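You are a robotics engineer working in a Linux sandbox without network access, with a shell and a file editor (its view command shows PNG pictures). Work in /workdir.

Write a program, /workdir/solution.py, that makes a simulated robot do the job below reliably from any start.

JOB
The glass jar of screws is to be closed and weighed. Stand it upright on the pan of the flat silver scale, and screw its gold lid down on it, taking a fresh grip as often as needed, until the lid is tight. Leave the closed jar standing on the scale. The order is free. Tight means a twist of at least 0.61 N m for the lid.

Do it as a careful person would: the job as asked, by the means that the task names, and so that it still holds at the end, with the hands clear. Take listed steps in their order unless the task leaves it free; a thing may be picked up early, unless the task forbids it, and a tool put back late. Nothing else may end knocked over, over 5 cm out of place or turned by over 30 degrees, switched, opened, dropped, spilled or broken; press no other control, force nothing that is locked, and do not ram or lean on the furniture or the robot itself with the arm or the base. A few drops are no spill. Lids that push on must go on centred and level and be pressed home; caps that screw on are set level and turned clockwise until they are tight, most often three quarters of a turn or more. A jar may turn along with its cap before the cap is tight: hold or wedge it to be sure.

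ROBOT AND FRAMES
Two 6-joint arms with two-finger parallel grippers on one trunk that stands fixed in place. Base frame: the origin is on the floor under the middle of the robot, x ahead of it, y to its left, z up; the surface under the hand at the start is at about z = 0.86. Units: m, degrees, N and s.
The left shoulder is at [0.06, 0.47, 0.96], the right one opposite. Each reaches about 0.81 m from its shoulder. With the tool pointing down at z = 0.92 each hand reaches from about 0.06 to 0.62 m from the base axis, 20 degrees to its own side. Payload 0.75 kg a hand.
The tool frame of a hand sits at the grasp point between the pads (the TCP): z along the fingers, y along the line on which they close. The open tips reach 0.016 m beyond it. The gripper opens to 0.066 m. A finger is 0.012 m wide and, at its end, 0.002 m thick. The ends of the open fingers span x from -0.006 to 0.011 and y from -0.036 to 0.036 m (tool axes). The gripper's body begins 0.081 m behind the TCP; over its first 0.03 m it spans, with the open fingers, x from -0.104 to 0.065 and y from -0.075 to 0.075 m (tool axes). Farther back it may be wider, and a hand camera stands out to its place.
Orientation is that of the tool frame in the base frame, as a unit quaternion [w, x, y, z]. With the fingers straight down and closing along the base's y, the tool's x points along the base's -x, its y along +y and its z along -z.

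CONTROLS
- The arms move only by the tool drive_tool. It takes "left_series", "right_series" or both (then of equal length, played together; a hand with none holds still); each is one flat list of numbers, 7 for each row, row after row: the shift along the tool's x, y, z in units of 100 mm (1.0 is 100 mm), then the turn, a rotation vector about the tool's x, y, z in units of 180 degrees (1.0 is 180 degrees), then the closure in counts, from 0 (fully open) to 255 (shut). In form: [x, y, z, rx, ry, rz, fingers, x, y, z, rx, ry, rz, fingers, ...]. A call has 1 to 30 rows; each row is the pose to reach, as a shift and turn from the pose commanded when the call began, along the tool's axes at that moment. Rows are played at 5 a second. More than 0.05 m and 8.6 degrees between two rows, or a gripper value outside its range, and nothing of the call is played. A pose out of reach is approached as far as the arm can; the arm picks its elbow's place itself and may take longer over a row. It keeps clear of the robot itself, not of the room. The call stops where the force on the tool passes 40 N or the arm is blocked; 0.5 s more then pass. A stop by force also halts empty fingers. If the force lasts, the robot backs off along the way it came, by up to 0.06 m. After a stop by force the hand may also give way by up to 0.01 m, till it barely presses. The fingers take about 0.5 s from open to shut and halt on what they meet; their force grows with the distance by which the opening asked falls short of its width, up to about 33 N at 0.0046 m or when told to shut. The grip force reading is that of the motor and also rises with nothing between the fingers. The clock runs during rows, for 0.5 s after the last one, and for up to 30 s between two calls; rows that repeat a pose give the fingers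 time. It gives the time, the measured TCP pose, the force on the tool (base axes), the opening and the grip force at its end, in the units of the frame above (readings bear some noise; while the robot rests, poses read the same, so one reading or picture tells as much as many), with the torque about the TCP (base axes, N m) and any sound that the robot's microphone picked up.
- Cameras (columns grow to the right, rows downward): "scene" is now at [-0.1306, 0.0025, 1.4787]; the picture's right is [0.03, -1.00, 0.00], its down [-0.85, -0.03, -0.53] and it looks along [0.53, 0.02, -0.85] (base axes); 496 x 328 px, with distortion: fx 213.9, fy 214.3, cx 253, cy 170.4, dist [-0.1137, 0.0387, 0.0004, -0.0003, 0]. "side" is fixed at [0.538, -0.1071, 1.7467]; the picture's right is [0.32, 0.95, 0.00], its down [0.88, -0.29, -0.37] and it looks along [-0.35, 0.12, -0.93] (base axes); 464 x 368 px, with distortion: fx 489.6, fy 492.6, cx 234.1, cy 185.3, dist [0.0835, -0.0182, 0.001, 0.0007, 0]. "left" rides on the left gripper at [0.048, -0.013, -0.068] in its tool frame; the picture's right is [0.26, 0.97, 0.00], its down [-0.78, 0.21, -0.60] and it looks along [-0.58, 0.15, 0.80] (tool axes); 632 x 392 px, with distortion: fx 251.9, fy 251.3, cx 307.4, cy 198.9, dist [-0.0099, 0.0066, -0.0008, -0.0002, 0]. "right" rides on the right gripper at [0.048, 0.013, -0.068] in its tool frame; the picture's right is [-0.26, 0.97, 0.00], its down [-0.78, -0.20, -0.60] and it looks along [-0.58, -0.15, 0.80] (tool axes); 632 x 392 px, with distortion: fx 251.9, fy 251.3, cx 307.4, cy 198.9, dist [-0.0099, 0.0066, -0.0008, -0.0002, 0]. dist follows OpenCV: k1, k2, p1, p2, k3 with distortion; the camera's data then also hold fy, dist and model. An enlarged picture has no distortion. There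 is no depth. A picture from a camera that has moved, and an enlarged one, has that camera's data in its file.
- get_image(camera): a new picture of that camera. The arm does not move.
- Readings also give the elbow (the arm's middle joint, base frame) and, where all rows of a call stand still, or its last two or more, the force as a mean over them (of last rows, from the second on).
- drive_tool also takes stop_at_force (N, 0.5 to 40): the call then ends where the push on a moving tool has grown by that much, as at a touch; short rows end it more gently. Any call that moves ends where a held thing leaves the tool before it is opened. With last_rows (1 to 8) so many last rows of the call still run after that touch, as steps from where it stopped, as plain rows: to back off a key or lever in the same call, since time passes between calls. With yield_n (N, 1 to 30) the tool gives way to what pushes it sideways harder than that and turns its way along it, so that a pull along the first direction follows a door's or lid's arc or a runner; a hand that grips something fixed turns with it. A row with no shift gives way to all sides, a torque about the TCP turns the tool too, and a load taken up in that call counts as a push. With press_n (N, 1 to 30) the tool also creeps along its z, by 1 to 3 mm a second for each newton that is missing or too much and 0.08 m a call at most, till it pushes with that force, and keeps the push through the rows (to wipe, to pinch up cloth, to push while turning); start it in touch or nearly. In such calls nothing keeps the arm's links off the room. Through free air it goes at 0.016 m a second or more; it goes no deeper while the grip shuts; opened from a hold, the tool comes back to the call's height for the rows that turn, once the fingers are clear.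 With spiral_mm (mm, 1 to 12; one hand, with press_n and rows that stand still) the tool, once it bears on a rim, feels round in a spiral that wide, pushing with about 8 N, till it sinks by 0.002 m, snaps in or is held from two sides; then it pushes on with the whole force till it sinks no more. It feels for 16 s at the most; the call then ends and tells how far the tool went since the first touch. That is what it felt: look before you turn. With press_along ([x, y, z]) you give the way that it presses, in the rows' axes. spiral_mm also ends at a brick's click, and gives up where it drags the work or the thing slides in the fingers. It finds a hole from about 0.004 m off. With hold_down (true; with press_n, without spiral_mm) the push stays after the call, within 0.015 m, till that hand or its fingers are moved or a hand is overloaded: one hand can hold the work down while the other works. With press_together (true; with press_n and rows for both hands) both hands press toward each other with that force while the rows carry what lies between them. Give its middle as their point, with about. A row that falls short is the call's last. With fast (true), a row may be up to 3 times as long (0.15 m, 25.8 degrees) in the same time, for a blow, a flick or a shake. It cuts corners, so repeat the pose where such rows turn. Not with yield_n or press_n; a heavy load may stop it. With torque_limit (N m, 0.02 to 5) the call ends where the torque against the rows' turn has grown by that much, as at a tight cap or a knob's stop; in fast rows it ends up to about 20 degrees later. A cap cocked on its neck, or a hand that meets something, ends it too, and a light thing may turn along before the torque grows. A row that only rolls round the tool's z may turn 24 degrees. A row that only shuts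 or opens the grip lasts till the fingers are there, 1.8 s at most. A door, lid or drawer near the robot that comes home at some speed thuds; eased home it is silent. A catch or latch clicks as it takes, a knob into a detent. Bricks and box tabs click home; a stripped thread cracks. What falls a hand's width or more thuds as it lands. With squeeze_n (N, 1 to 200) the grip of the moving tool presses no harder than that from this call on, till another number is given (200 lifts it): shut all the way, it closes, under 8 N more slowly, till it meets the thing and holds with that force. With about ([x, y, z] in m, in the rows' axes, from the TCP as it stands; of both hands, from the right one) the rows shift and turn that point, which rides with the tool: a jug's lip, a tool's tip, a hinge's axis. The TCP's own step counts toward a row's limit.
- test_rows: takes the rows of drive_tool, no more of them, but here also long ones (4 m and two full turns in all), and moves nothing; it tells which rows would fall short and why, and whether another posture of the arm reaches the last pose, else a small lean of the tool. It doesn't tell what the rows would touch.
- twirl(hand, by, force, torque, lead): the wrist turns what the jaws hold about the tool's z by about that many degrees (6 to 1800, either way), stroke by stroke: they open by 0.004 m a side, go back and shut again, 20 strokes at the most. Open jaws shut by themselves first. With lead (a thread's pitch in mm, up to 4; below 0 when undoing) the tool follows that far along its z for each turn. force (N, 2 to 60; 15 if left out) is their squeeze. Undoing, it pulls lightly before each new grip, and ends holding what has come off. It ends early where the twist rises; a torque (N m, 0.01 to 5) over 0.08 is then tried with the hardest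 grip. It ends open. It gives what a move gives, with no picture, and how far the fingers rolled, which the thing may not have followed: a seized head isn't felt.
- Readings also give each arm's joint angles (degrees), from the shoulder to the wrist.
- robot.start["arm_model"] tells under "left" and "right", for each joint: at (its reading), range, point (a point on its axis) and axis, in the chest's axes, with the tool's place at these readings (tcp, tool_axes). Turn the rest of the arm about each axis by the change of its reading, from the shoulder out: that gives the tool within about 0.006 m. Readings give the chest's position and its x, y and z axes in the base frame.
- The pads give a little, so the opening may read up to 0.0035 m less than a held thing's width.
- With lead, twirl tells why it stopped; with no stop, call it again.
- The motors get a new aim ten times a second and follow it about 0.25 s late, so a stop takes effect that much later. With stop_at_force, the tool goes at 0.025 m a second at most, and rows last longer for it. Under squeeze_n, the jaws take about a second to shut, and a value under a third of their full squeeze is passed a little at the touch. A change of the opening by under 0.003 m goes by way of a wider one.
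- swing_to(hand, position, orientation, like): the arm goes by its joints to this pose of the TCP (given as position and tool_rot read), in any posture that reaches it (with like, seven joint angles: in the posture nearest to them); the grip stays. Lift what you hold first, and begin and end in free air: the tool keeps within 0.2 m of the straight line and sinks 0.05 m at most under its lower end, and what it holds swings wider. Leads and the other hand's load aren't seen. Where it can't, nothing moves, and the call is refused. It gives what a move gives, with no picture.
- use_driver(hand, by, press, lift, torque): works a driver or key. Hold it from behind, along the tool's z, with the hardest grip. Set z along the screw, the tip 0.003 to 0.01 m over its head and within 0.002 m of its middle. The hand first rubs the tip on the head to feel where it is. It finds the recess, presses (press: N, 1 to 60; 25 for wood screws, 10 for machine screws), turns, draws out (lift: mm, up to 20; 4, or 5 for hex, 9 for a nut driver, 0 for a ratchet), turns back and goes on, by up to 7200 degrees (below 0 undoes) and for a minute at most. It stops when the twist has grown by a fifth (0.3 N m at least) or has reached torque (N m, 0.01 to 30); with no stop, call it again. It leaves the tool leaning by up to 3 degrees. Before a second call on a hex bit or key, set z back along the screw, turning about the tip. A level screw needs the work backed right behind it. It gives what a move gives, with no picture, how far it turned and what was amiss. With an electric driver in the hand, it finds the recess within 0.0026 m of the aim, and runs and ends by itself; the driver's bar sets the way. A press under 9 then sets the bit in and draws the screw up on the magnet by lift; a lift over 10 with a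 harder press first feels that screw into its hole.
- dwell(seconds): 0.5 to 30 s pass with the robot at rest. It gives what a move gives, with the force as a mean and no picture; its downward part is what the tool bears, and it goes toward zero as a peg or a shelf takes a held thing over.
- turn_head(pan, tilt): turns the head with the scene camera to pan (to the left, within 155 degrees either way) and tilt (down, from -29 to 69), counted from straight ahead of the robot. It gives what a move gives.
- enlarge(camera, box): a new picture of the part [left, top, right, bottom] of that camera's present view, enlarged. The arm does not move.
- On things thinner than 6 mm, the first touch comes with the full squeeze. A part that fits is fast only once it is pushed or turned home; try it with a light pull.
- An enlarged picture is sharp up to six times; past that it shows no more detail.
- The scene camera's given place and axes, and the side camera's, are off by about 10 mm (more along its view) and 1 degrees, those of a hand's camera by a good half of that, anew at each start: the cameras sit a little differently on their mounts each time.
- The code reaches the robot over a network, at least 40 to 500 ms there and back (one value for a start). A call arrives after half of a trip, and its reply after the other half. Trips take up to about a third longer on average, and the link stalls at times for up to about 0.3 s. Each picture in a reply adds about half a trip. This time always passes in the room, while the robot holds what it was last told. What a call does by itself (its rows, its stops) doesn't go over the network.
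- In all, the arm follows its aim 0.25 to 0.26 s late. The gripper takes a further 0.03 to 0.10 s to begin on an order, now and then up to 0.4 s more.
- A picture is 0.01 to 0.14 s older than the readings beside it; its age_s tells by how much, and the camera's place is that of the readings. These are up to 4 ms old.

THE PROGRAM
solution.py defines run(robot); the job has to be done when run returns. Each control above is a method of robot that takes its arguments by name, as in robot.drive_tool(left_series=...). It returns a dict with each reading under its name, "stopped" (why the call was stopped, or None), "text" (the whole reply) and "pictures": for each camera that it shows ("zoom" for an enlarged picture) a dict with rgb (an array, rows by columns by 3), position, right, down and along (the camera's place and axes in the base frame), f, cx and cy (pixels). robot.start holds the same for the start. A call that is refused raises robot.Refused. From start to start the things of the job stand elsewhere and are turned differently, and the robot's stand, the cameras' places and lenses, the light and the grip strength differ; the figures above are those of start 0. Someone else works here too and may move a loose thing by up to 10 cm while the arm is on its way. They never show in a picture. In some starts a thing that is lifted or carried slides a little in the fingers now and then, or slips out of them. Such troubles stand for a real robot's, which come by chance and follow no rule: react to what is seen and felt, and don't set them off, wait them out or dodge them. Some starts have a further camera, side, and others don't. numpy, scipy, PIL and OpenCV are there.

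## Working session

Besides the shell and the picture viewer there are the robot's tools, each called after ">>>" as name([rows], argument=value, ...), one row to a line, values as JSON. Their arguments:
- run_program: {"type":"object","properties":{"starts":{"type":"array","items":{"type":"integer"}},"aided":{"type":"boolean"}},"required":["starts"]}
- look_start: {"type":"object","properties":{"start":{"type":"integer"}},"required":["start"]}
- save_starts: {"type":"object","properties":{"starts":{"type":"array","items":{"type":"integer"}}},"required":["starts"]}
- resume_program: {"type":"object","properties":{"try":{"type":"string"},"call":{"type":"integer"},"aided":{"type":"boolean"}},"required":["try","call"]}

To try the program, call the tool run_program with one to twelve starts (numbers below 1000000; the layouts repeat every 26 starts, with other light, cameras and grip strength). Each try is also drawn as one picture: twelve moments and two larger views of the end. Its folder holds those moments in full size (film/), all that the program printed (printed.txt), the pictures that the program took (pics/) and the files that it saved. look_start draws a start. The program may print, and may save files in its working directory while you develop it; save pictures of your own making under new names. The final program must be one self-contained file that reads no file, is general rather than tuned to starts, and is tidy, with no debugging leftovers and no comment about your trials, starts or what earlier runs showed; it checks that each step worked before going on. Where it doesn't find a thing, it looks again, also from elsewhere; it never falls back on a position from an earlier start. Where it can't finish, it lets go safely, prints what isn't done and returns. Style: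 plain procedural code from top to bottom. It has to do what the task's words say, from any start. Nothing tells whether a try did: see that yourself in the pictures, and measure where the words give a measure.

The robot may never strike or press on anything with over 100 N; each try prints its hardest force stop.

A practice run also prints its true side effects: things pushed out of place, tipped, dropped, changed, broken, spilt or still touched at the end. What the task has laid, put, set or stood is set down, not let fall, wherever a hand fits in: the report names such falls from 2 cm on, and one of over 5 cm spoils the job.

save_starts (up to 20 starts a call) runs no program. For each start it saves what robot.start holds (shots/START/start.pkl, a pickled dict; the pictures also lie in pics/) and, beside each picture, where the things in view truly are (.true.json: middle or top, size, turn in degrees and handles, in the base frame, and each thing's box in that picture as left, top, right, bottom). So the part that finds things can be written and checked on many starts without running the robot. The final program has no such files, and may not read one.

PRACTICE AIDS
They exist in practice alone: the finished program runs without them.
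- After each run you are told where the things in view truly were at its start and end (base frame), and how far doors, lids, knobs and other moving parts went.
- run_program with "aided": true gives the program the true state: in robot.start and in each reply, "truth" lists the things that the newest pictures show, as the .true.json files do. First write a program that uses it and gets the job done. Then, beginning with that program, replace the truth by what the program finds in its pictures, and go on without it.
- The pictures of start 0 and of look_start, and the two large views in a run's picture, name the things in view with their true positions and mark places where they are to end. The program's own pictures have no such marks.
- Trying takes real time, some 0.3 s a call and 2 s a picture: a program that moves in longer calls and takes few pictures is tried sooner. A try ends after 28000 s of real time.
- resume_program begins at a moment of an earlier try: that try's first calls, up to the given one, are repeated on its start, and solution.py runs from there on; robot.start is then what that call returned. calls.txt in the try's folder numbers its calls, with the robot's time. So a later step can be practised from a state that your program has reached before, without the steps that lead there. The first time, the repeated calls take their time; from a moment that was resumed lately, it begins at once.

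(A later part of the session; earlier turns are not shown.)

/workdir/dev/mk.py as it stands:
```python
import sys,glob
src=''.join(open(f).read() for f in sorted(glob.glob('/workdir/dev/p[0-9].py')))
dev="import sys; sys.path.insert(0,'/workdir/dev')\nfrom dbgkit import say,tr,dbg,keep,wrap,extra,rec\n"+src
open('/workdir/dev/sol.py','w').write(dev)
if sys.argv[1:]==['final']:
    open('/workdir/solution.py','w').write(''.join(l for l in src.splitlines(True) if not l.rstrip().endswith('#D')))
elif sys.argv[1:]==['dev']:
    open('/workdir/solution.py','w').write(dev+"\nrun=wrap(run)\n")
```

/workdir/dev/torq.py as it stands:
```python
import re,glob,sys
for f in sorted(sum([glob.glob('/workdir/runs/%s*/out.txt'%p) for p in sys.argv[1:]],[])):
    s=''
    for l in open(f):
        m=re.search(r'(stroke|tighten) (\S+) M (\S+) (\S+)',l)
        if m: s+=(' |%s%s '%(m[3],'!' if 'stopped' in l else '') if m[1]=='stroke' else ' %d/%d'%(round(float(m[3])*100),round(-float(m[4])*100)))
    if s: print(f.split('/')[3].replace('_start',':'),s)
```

```bash
cd /workdir/dev && for s in 106 100 104; do grep -A40 'INJECT slack' ../runs/024_start$s/out.txt | grep -E 'INJ|T jar|TROUBLE|fingers|grip|lower' | sed -E 's/ +/ /g; s/ lid \[.*//' | cut -c1-100 | head -19 | awk '{$2="";printf "%s; ", $0}'; echo; echo; done; grep -A6 'INJECT drop' ../runs/024_start104/out.txt | cut -c1-170; grep -B3 TROUBLE ../runs/024_start104/out.txt | tail -4; python3 torq.py 024
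```

```text
274  INJECT slack 0.015625; 274  T jar [0.416, 0.055, 0.936] y43.0 t1 z[0.889, 0.983]; 275  fingers left 10 0.0641 0.2; 275  T jar [0.423, 0.047, 0.922] y28.0 t12 z[0.868, 0.976]; 276  fingers left 255 0.058 33.4; 276  T jar [0.425, 0.048, 0.922] y27.0 t13 z[0.868, 0.976]; 278  grip 0.012 0.56 0.058; 278  TROUBLE the jar has slipped; 278  T jar [0.423, 0.06, 0.924] y27.0 t12 z[0.87, 0.979]; 282  lower [-0.1 -1.3 46.7]; 283  lower [ 0.7 -1.2 44.4]; 284  lower [ 1.4 1. 39.4]; 285  lower [ 1.6 1.2 33.5]; 286  lower [-0.7 -0.9 29.3]; 287  lower [ 1.9 1.2 24.4]; 288  lower [ 0.8 -0.2 24.2]; 289  lower [ 0.9 -0.6 24.1]; 292  fingers left 0 0.0661 0.1; 305  T jar [0.418, 0.025, 0.906] y18.0 t0 z[0.86, 0.953]; 

251  INJECT slack 0.03; 251  T jar [0.417, -0.013, 0.938] y-104.0 t0 z[0.892, 0.985]; 252  fingers left 10 0.0638 0.0; 252  T jar [0.41, -0.014, 0.906] y-105.0 t0 z[0.86, 0.953]; 253  fingers left 255 0.0458 32.8; 253  T jar [0.414, -0.012, 0.909] y-104.0 t4 z[0.86, 0.958]; 255  grip 0.009000000000000001 0.29 0.0458; 255  TROUBLE the jar has slipped; 255  T jar [0.41, -0.008, 0.909] y-106.0 t8 z[0.858, 0.96]; 259  lower [ 1.1 -0. 47.1]; 260  lower [-0.7 -1. 44.5]; 261  lower [ 0.5 -0.4 39. ]; 262  lower [ 0.7 -0.2 39.1]; 263  lower [ 0. -0.6 39. ]; 266  fingers left 0 0.0655 0.0; 281  T jar [0.42, -0.025, 0.906] y-80.0 t0 z[0.86, 0.953]; 299  fingers left 255 0.046 33.0; 299  T jar [0.42, -0.025, 0.907] y-81.0 t0 z[0.86, 0.953]; 305  grip 0.0 0.97 0.046; 

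221  INJECT slack 0.0012500000000000011; 221  T jar [0.422, 0.009, 0.939] y163.0 t1 z[0.892, 0.986]; 222  fingers left 10 0.0632 0.5; 222  T jar [0.424, 0.005, 0.924] y159.0 t5 z[0.874, 0.974]; 223  fingers left 255 0.0578 32.9; 223  T jar [0.426, 0.006, 0.924] y159.0 t5 z[0.874, 0.974]; 225  grip 0.002 0.30 0.0578; 225  TROUBLE the jar has slipped; 225  T jar [0.422, 0.018, 0.925] y159.0 t5 z[0.875, 0.975]; 229  lower [-0.3 2.2 47. ]; 230  lower [ 0.2 0.1 43.7]; 231  lower [-1.1 0.3 38.8]; 232  lower [ 0.6 -1.1 33.9]; 233  lower [-0.7 -0.1 29.4]; 234  lower [ 0.2 0.6 22.4]; 235  lower [ 0.9 -0.2 21.9]; 236  lower [ 0.5 -0.6 21.7]; 239  fingers left 0 0.066 0.0; 253  T jar [0.417, -0.032, 0.906] y156.0 t0 z[0.86, 0.953]; 

37 54s INJECT drop lid
38 56s fingers right 40 0.0556 0.1 
39 57s fingers right 255 0.0 23.3 
39 57s TROUBLE the lid has left the hand
39 57s       T jar [0.33, -0.19, 0.906] y150.0 t0 z[0.86, 0.953] lid [0.431, -0.279, 0.867] y-57.0 t0 z[0.86, 0.875]
42 64s fingers right 0 0.0657 0.1 
45 66s scale (array([0.403, 0.106, 0.878]), 0) 0.9
284 390s    grip 0.0 0.95 0.0464
284 390s    carry [ 0.7 -1.  33.4]
286 392s    grip 0.015 0.52 0.0472
286 392s TROUBLE the jar has slipped
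024:100  |0.08  |0.04  |-0.16!  16/11 12/8 14/9 10/14 6/14 12/12 10/5 7/8 8/6 10/9 8/7 12/7 9/7 25/20 43/38 58/50 60/52 79/69 73/62 88/71 112/98
024:104  |0.03  |0.1  |-0.34!  49/39 61/53 75/66 82/69 98/83
024:106  |0.15  |0.13  |-0.42!  40/30 53/44 62/59 83/72 76/69 63/55 40/36 82/67 91/76
```

```bash
cd /workdir/dev && python3 mk.py final && wc /workdir/solution.py && grep -n "say\|dbg\|truth\|#D" /workdir/solution.py; python3 -m pyflakes /workdir/solution.py 2>&1 | head; awk 'length>120' /workdir/solution.py | wc -l
```

```text
  997  6295 49047 /workdir/solution.py
390:    lean and rise say how far it may be off upright and off the guessed height. A cap may also be longer or shorter.
831:    """Turn the gripped lid clockwise, a quarter turn per grip, until the twist says that it is tight."""
python3.13: No module named pyflakes
9
```

```bash
sleep 3; sed -n 1,420p /workdir/solution.py
```

```text
"""Close the jar of screws and stand it on the scale.

The left hand holds the jar on the bench from the side while the right hand screws the lid on
from above; then the left hand carries the jar to the pan. Each stage begins with a fresh look
at the bench, so a thing that was moved or that slipped is simply taken up where it now is.
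Lengths are in metres and angles in degrees, except for joints and rotation vectors (radians).
"""
import cv2
import numpy as np
from scipy.ndimage import map_coordinates
from scipy.spatial.transform import Rotation

# The things. Shapes are cylinders: radius, top and bottom, counted from the thing's middle.
BENCH = 0.86
LID = (0.0255, 0.007, -0.007)
COLLAR = (0.0255, 0.001, -0.001)    # the gold ring under the jar's neck
CAP = (0.0255, 0.007, -0.015)       # the lid on the jar, which looks one with the collar
LID_LYING = 0.0075                  # over what the lid lies on
COLLAR_HEIGHT = 0.077               # over the jar's foot, as are the next two
RIM_HEIGHT = 0.093
LID_CLOSED = 0.090
SCALE_HALF = np.array([0.11, 0.085])
SCALE_HEIGHT = 0.018
PAN = np.array([0.018, 0.0, 0.0])   # from the scale's middle, as are the next two
BUTTON = np.array([-0.086, -0.057, 0.0])
DISPLAY = np.array([-0.086, 0.0, 0.0])
TWIST_WANTED = 0.90                 # N m as the wrist reads it, its own friction included
TWIST_ENOUGH = 0.76                 # where the grips slip before that

# The robot.
UP = np.array([0.0, 0.0, 1.0])
FINGERS_DOWN = np.diag([-1.0, 1.0, -1.0])
SHOULDER = {'left': np.array([0.06, 0.47, 0.96]), 'right': np.array([0.06, -0.47, 0.96])}
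JOINTS = [0, 1, 3, 4, 5, 6]
WRIST_REACH = 0.585
WRIST_TO_TCP = 0.2
SIDE_TILT = 75                      # of the left hand, from straight down
SIDE_AXES = Rotation.from_euler('y', -SIDE_TILT, degrees=True).as_matrix() @ FINGERS_DOWN
SIDE_REACH = 0.76                   # of the left hand at that tilt
SIDE_APPROACH = [                   # its roll, its distance before the jar, its height, and how widely it then looks
    (-85, 0.1, 0.145, 0.07), (-85, 0.065, 0.12, 0.03), (0, 0.06, 0.085, 0.018), (0, 0.038, 0.088, 0.012),
    (0, 0.017, 0.09, 0.008), (0, -0.004, 0.09, 0.008), (0, -0.004, 0.077, 0.006), (0, -0.004, 0, 0)]
TRAVEL = BENCH + 0.15
HOLD_HEIGHT = 0.056                 # of the left hand's grip over the jar's foot
CARRY_HEIGHT = 0.049                # so low that the fingers stay round a jar that slips
PADS = np.array([0.001, 0.0, 0.0115])   # where the middle of a held lid is, in tool axes
FINGER_EDGES = [((0.0080, 0.0025, 0.0145), (0.0122, 0.0109, -0.0055), 12),
                ((-0.0010, 0.0, 0.0160), (0.0070, 0.0, 0.0160), 8),
                ((-0.0146, 0.0034, -0.0195), (-0.0024, 0.0, 0.0145), 12)]
OPEN, SHUT = 0, 255


# ---------------------------------------------------------------- geometry

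def check(condition, trouble):
    if not condition:
        raise RuntimeError(trouble)


def length(vector):
    return np.linalg.norm(vector, axis=-1)


def unit(vector):
    return vector / length(vector)[..., None]


def turn(vector):
    return Rotation.from_rotvec(vector).as_matrix()


def turn_of(matrix):
    return Rotation.from_matrix(matrix).as_rotvec()


def yawed(angle):
    return turn(UP * np.radians(angle))


def squared_up(matrix):
    left, _, right = np.linalg.svd(matrix)
    return left @ right


def bearing(vector):
    return np.degrees(np.arctan2(vector[1], vector[0]))


def slope(axis):
    return np.degrees(np.arccos(np.clip(axis[2], -1, 1)))


def at_height(point, height):
    return np.array([point[0], point[1], height])


def arm_axes(hand, point):
    """Outward, sideways and up for the arm that reaches to the point."""
    return yawed(bearing(point - SHOULDER[hand]))


def from_shoulder(hand, angle, distance, height):
    return at_height(SHOULDER[hand] + distance * yawed(angle)[:, 0], height)


# ---------------------------------------------------------------- the arms

def forward(model, joints):
    """The tool's place, axes and Jacobian at these joint angles."""
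    axes, origin, hinges = np.eye(3), UP * SHOULDER['left'], []
    for index, angle in zip(JOINTS, joints):
        axis, point = unit(np.array(model['axis'][index])), np.array(model['point'][index])
        hinges.append((axes @ axis, axes @ point + origin))
        step = turn(axis * (angle - np.radians(model['at'][index])))
        origin, axes = origin + axes @ (point - step @ point), axes @ step
    place = axes @ model['tcp'] + origin
    jacobian = np.array([np.r_[np.cross(axis, place - point), axis] for axis, point in hinges]).T
    return place, axes @ squared_up(np.transpose(model['tool_axes'])), jacobian


def inverse(model, place, axes, joints):
    for _ in range(30):
        got_place, got_axes, jacobian = forward(model, joints)
        error = np.r_[place - got_place, turn_of(axes @ got_axes.T)]
        if np.abs(error).max() < 1e-5:
            break
        step = jacobian.T @ np.linalg.solve(jacobian @ jacobian.T + 1e-5 * np.eye(6), error)
        joints = joints + np.clip(step, -0.3, 0.3)
    return joints


def read_pose(bot, hand):
    reply = bot['reply']
    return np.array(reply[hand + '_position']), Rotation.from_quat(np.roll(reply[hand + '_tool_rot'], -1)).as_matrix()


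def pose(bot, hand):
    """The tool's pose, put right by the lean that its camera has shown."""
    place, axes = read_pose(bot, hand)
    arm = arm_axes(hand, place)
    return place, arm @ bot['lean'][hand] @ arm.T @ axes


def opening(bot, hand):
    return bot['reply'][hand + '_gripper_width']


def sag_and_play(joints):
    """A joint moves only when its command leads by more than the play, to either side of the sag."""
    lever = np.sin(joints[1] + 0.2)
    return (np.radians([0, -0.8 - 1.05 * lever, -0.3, 0, -0.1, 0]),
            np.radians([0.11, 0.78 + 0.55 * lever, 0.4, 0.13, 0.24, 0.15]))


def read_joints(bot, hand):
    return inverse(bot['model'][hand], *read_pose(bot, hand), np.radians(bot['reply'][hand + '_joint angles'])[JOINTS])


def feel_command(bot, hand):
    """The joint angles that the motors are pulling toward, told by their effort."""
    reply = bot['reply'] = bot['robot'].dwell(seconds=1.5)
    joints, force = read_joints(bot, hand), np.array(reply[hand + '_force'])
    _, axes, jacobian = forward(bot['model'][hand], joints)
    effort = jacobian.T @ np.r_[force, reply[hand + '_ft_torque'] - np.cross(WRIST_TO_TCP * axes[:, 2], force)]
    return joints - (effort - [0, 0.7, 0.2, 0, 0, 0]) * np.radians([0.25, 0.34, 0.2, 0.8, 0.5, 4.0])


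def drive(bot, hand, rows, **options):
    """Play rows of shift (m) and turn (radians); returns why the call stopped, or None."""
    series = [np.r_[row[:3] * 10, row[3:] / np.pi, bot['closure'][hand]] for row in np.array(rows, float)]
    bot['reply'] = bot['robot'].drive_tool(**{hand + '_series': np.ravel(series).tolist()}, **options)
    if np.any(rows) or options or bot['reply']['stopped']:
        bot['command'][hand] = None
    return bot['reply']['stopped']


def command_joints(bot, hand, path):
    """Take the command along a path of joint angles that begins at the present command."""
    poses = [forward(bot['model'][hand], joints + sag_and_play(joints)[0])[:2] for joints in path + path[-1:]]
    for first in range(0, len(poses) - 1, 30):
        start, start_axes = poses[first]
        stopped = drive(bot, hand, [np.r_[start_axes.T @ (place - start), turn_of(start_axes.T @ axes)]
                                    for place, axes in poses[first + 1:first + 31]])
        check(not stopped, f'the {hand} arm stopped: {stopped}')
    bot['command'][hand] = path[-1]


def relax(bot, hand, bear_down=0.0):
    """Take the strain out of the arm, so that it neither creeps nor springs when it lets go."""
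    command = feel_command(bot, hand)
    command_joints(bot, hand, list(np.linspace(command, read_joints(bot, hand) + np.radians([0, bear_down, 0, 0, 0, 0]), 3)))


def tilt_to_reach(hand, place):
    """The least outward tilt from straight down with which the tool gets to the place."""
    out, _, up = arm_axes(hand, place).T @ (place - SHOULDER[hand])
    tilts = np.radians(np.arange(0, 60, 0.5))
    wrist = np.hypot(out - WRIST_TO_TCP * np.sin(tilts), up + WRIST_TO_TCP * np.cos(tilts))
    return np.degrees(tilts[np.maximum(wrist, WRIST_REACH).argmin()])


def move(bot, hand, target, step=0.03):
    """Go round the shoulder to the target, ending in the hand's stance (outward tilt, wrist spin)."""
    command = feel_command(bot, hand) if bot['command'][hand] is None else bot['command'][hand]
    place, axes = pose(bot, hand)
    tilt, spin = bot['stance'][hand]
    offsets = place - SHOULDER[hand], target - SHOULDER[hand]
    angles = Rotation.from_matrix(arm_axes(hand, place).T @ axes @ FINGERS_DOWN).as_euler('YXZ', degrees=True)
    start = np.r_[bearing(offsets[0]), length(offsets[0][:2]), place[2], angles]
    end = np.r_[bearing(offsets[1]), length(offsets[1][:2]), target[2], -max(tilt, tilt_to_reach(hand, target)), 0, -spin]
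    count = int(max(1, length(target - place) / step, np.abs(end - start)[[0, 3, 4, 5]].sum() / 6)) + 1
    joints = before = read_joints(bot, hand)
    path, lead = [command], command - joints
    for knot in np.linspace(start, end, count + 1)[1:]:
        attitude = bot['lean'][hand].T @ Rotation.from_euler('YXZ', knot[3:], degrees=True).as_matrix() @ FINGERS_DOWN
        skew = bearing(attitude[:, 2]) if hand == 'left' else 0    # a nearly straight wrist can't bend sideways
        ahead = inverse(bot['model'][hand], from_shoulder(hand, *knot[:3]), yawed(knot[0] - skew) @ attitude, joints)
        play = sag_and_play(ahead)[1]
        lead = np.clip(lead + 20 * (ahead - joints), np.minimum(lead, -play), np.maximum(lead, play))
        if len(path) == 1:
            path = list(np.linspace(command, joints + lead, 2 + int(np.abs(joints + lead - command).max() / 0.012)))
        joints = ahead
        path.append(joints + lead)
    command_joints(bot, hand, path)
    reached = read_joints(bot, hand)
    moved = np.abs(reached - before) > np.radians(0.25)
    bot['command'][hand] = reached + np.clip(np.where(moved, lead, path[-1] - reached), -play, play)
    miss = length((pose(bot, hand)[0] - target) * [1, 1, 0.6])
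    check(miss < 0.04, f'the {hand} hand did not get where it was sent')
    return miss


def settle(bot, hand, target, within=0.001, step=0.012):
    for _ in range(5):
        if move(bot, hand, target, step) < within:
            break


def set_fingers(bot, hand, closure):
    bot['closure'][hand] = closure
    drive(bot, hand, np.zeros((1, 6)))
    return opening(bot, hand)


# ---------------------------------------------------------------- pictures

def project(view, points):
    local = (points - view['position']) @ view['axes']
    depth = np.maximum(local[..., 2], 0.005)
    x, y = local[..., 0] / depth, local[..., 1] / depth
    if 'dist' in view:
        k1, k2, p1, p2, k3 = view['dist']
        r = np.minimum(x * x + y * y, 3)
        gain = 1 + r * (k1 + r * (k2 + r * k3))
        x, y = x * gain + 2 * p1 * x * y + p2 * (r + 2 * x * x), y * gain + p1 * (r + 2 * y * y) + 2 * p2 * x * y
    return np.stack([view['cx'] + view['f'] * x, view['cy'] + view.get('fy', view['f']) * y], -1)


def pixels_per_metre(view, point):
    return view['f'] / max((point - view['position']) @ view['axes'][:, 2], 0.02)


def along_ray(view, point, height):
    """The point at this height that the camera sees in line with the given one."""
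    ray = point - view['position']
    return view['position'] + ray * (height - view['position'][2]) / ray[2]


def sample(image, pixels):
    return map_coordinates(image, [pixels[..., 1], pixels[..., 0]], order=1, mode='nearest')


def greyness(view):
    return cv2.GaussianBlur(view['rgb'].astype(np.float32).mean(2), (0, 0), 0.7)


def colour_cast(picture):
    colours = picture['rgb'].reshape(-1, 3).astype(float)
    plain = colours[(colours.min(1) > 50) & (colours.max(1) < np.minimum(245, 1.5 * colours.min(1)))]
    return np.median(plain / plain.mean(1, keepdims=True), 0) if len(plain) else np.ones(3)


def goldness(picture, cast):
    rgb = cv2.GaussianBlur(picture['rgb'].astype(np.float32), (0, 0), 0.8) / np.float32(cast)
    return (np.minimum(rgb[..., 0], rgb[..., 1] * 1.15) - rgb[..., 2]) / (rgb.mean(2) + 100)


def find_edges(image, pixels, normals, reach):
    """Where the image rises most along each normal, and by how much."""
    offsets = np.arange(-reach - 1, reach + 1.1, 0.25)
    profiles = sample(image, pixels[:, None] + offsets[None, :, None] * normals[:, None])
    rises = profiles[:, 8:] - profiles[:, :-8]
    best = rises.argmax(1)
    return pixels + offsets[best + 4][:, None] * normals, rises.max(1) * ((best > 0) & (best < rises.shape[1] - 1))


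def pull_to_edges(draw, values, spreads, edges, normals, weights, tolerance):
    """Robust least squares: the values, expected near zero, with which draw(values) lies on the edges."""
    for _ in range(4):
        pixels = draw(values)
        misses = ((pixels - edges) * normals).sum(1)
        jacobian = np.array([((draw(values + nudge) - pixels) * normals).sum(1) for nudge in np.eye(6) * 1e-5]).T / 1e-5
        weighted = jacobian.T * weights / (1 + (misses / tolerance) ** 2)
        values = values - np.linalg.solve(weighted @ jacobian + np.diag(spreads ** -2), weighted @ misses + values / spreads ** 2)
    return values, np.abs(((draw(values) - edges) * normals).sum(1))


def camera_mount(picture, hand, width):
    """The hand camera's place and axes in the tool frame, fitted to the outline of the fingers; or None."""
    side = 1 if hand == 'left' else -1
    axes = squared_up([[0.256 * side, -0.7756, -0.577], [0.9667, 0.2053 * side, 0.153 * side], [0, -0.5969, 0.8023]])
    place = np.array([0.0475, -0.0126 * side, -0.0678])
    view = dict(picture, position=place, axes=axes)
    points, tangents = [], []
    for finger in (-1, 1):
        for first, last, count in FINGER_EDGES:
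            edge = (np.linspace(first, last, count) + [0, width / 2, 0]) * [1, finger, 1]
            points += list(edge)
            tangents += [(edge[-1] - edge[0]) * finger / 100] * count
    points = np.array(points)
    normals = unit(project(view, points + tangents) - project(view, points))[:, ::-1] * [1, -1]
    grey = greyness(view)
    soft = cv2.GaussianBlur(np.clip(grey, 35, 75), (0, 0), 1.5)
    shifts = np.mgrid[-14:15, -14:15, -32:33:2].reshape(3, -1).T * 0.001 @ axes.T
    pixels = project(view, points - shifts[:, None])
    contrast = (sample(soft, pixels + 3 * normals) - sample(soft, pixels - 3 * normals)).sum(1)
    values = np.r_[shifts[contrast.argmax()], 0, 0, 0]

    def draw(values):
        return project(dict(view, position=place + values[:3], axes=axes @ turn(values[3:])), points)

    for reach in (5, 3, 2):
        edges, rises = find_edges(grey, draw(values), normals, reach)
        values, misses = pull_to_edges(draw, values, np.full(6, 0.02), edges, normals, rises > 15, reach / 5)
    seen = np.mean((rises > 15) & (misses < 0.6))
    return (place + values[:3], axes @ turn(values[3:])) if seen > 0.6 else None


def close_up(bot, camera, point, radius):
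    """An enlarged picture of what lies round the point, with its camera's pose and its goldness."""
    whole = bot['pictures'][camera]
    if camera in SHOULDER:
        place, axes = pose(bot, camera)
        mount_place, mount_axes = bot['mount'][camera]
        where = {'position': place + axes @ mount_place, 'axes': axes @ mount_axes}
    else:
        where = {'position': np.array(whole['position']), 'axes': np.c_[whole['right'], whole['down'], whole['along']]}
    whole = dict(whole, **where)
    size = np.array(whole['rgb'].shape[1::-1])
    half = min(radius * pixels_per_metre(whole, point), size[1] / 2)
    middle = np.clip(project(whole, point), half, size - half)
    box = np.r_[middle - half, middle + half].astype(int).tolist()
    picture = bot['robot'].enlarge(camera=camera, box=box)['pictures']['zoom']
    return dict(picture, gold=goldness(picture, bot['cast'][camera]), **where)


def outline(view, middle, axis, shape, count):
    """Points on a cylinder's outline as the camera sees it (from its middle), and their outward normals."""
    across = unit(np.cross(axis, [0.3, 0.9, 0.1]))
    angles = np.linspace(0, 2 * np.pi, 120, endpoint=False)[:, None]
    circle = shape[0] * (np.cos(angles) * across + np.sin(angles) * np.cross(axis, across))
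    points = np.vstack([circle + axis * shape[1], circle + axis * shape[2]])
    pixels = project(view, middle + points)
    hull = cv2.convexHull(pixels.astype(np.float32), returnPoints=False)[:, 0]
    hull = np.r_[hull, hull[0]]
    sides = np.diff(pixels[hull], axis=0)
    run_up = np.r_[0, np.cumsum(length(sides))]
    marks = np.linspace(0, run_up[-1], count, endpoint=False)
    normals = unit(sides[np.searchsorted(run_up, marks, 'right') - 1])[:, ::-1] * [1, -1]
    return np.array([np.interp(marks, run_up, column) for column in points[hull].T]).T, normals


def seek_gold(view, guess, shape, span, depth):
    """The place near the guess where an upright gold cylinder suits the picture best."""
    points, normals = outline(view, guess, UP, shape, 40)
    ray = unit(guess - view['position'])
    across = unit(np.cross(ray, view['axes'][:, 1]))
    step, height, depth = np.clip(span / 20, 0.001, 0.0022), min(span, 0.05), min(depth, 0.05)
    grid = np.mgrid[-span:span + 1e-6:step, -height:height + 1e-6:step, -depth:depth + 1e-6:4 * step]
    places = guess + grid.reshape(3, -1).T @ [across, np.cross(ray, across), ray]
    pixels = project(view, places[:, None] + points)
    gap = normals * max(1.5, step * pixels_per_metre(view, guess))
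    contrast = sample(view['gold'], pixels - gap) - sample(view['gold'], pixels + gap)
    return places[np.clip(contrast, -0.08, 0.08).mean(1).argmax()]


def fit_gold(view, guess, shape, lean, rise=0.05):
    """Fit a cylinder to the gold outline: its middle, its axis and the share of the outline that was seen.

    lean and rise say how far it may be off upright and off the guessed height. A cap may also be longer or shorter.
    """
    values, spreads = np.zeros(6), np.array([0.05, 0.05, rise, lean, lean, 0.001 if shape == CAP else 1e-6])

    def draw(values):
        stretched = points - np.outer((shape[1] - points[:, 2]) / (shape[1] - shape[2]), UP * values[5])
        return project(view, guess + values[:3] + stretched @ turn(np.r_[values[3:5], 0]).T)

    for reach in (0.003, 0.002, 0.0015, 0.001, 0.001):
        axes = turn(np.r_[values[3:5], 0])
        points, normals = outline(view, guess + values[:3], axes[:, 2], shape, 90)
        points = points @ axes
        reach = max(2, reach * pixels_per_metre(view, guess))
        edges, rises = find_edges(-view['gold'], draw(values), normals, reach)
        weights = np.clip(rises / 0.05 - 0.4, 0, 1)
        values, misses = pull_to_edges(draw, values, spreads, edges, normals, weights, reach / 5)
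    seen = (weights > 0.3) & (misses < reach / 2)
    return guess + values[:3], turn(np.r_[values[3:5], 0])[:, 2], seen.mean()


def without(view, middle, shape):
    """The view with no gold where it shows this cylinder."""
    cover = project(view, middle + outline(view, middle, UP, shape, 60)[0])
    return dict(view, gold=cv2.fillConvexPoly(view['gold'].copy(), cover.astype(np.int32), 0))


def find_outline(view, guess, shape, span, lean):
    """The best fit near the guess. A poor fit is tried again from where it ended; a wide search then passes it over."""
    fits = []
    while len(fits) < (6 if span > 0.02 else 3) and not (fits and fits[-1][2] > 0.75):
        if len(fits) == 3:
```

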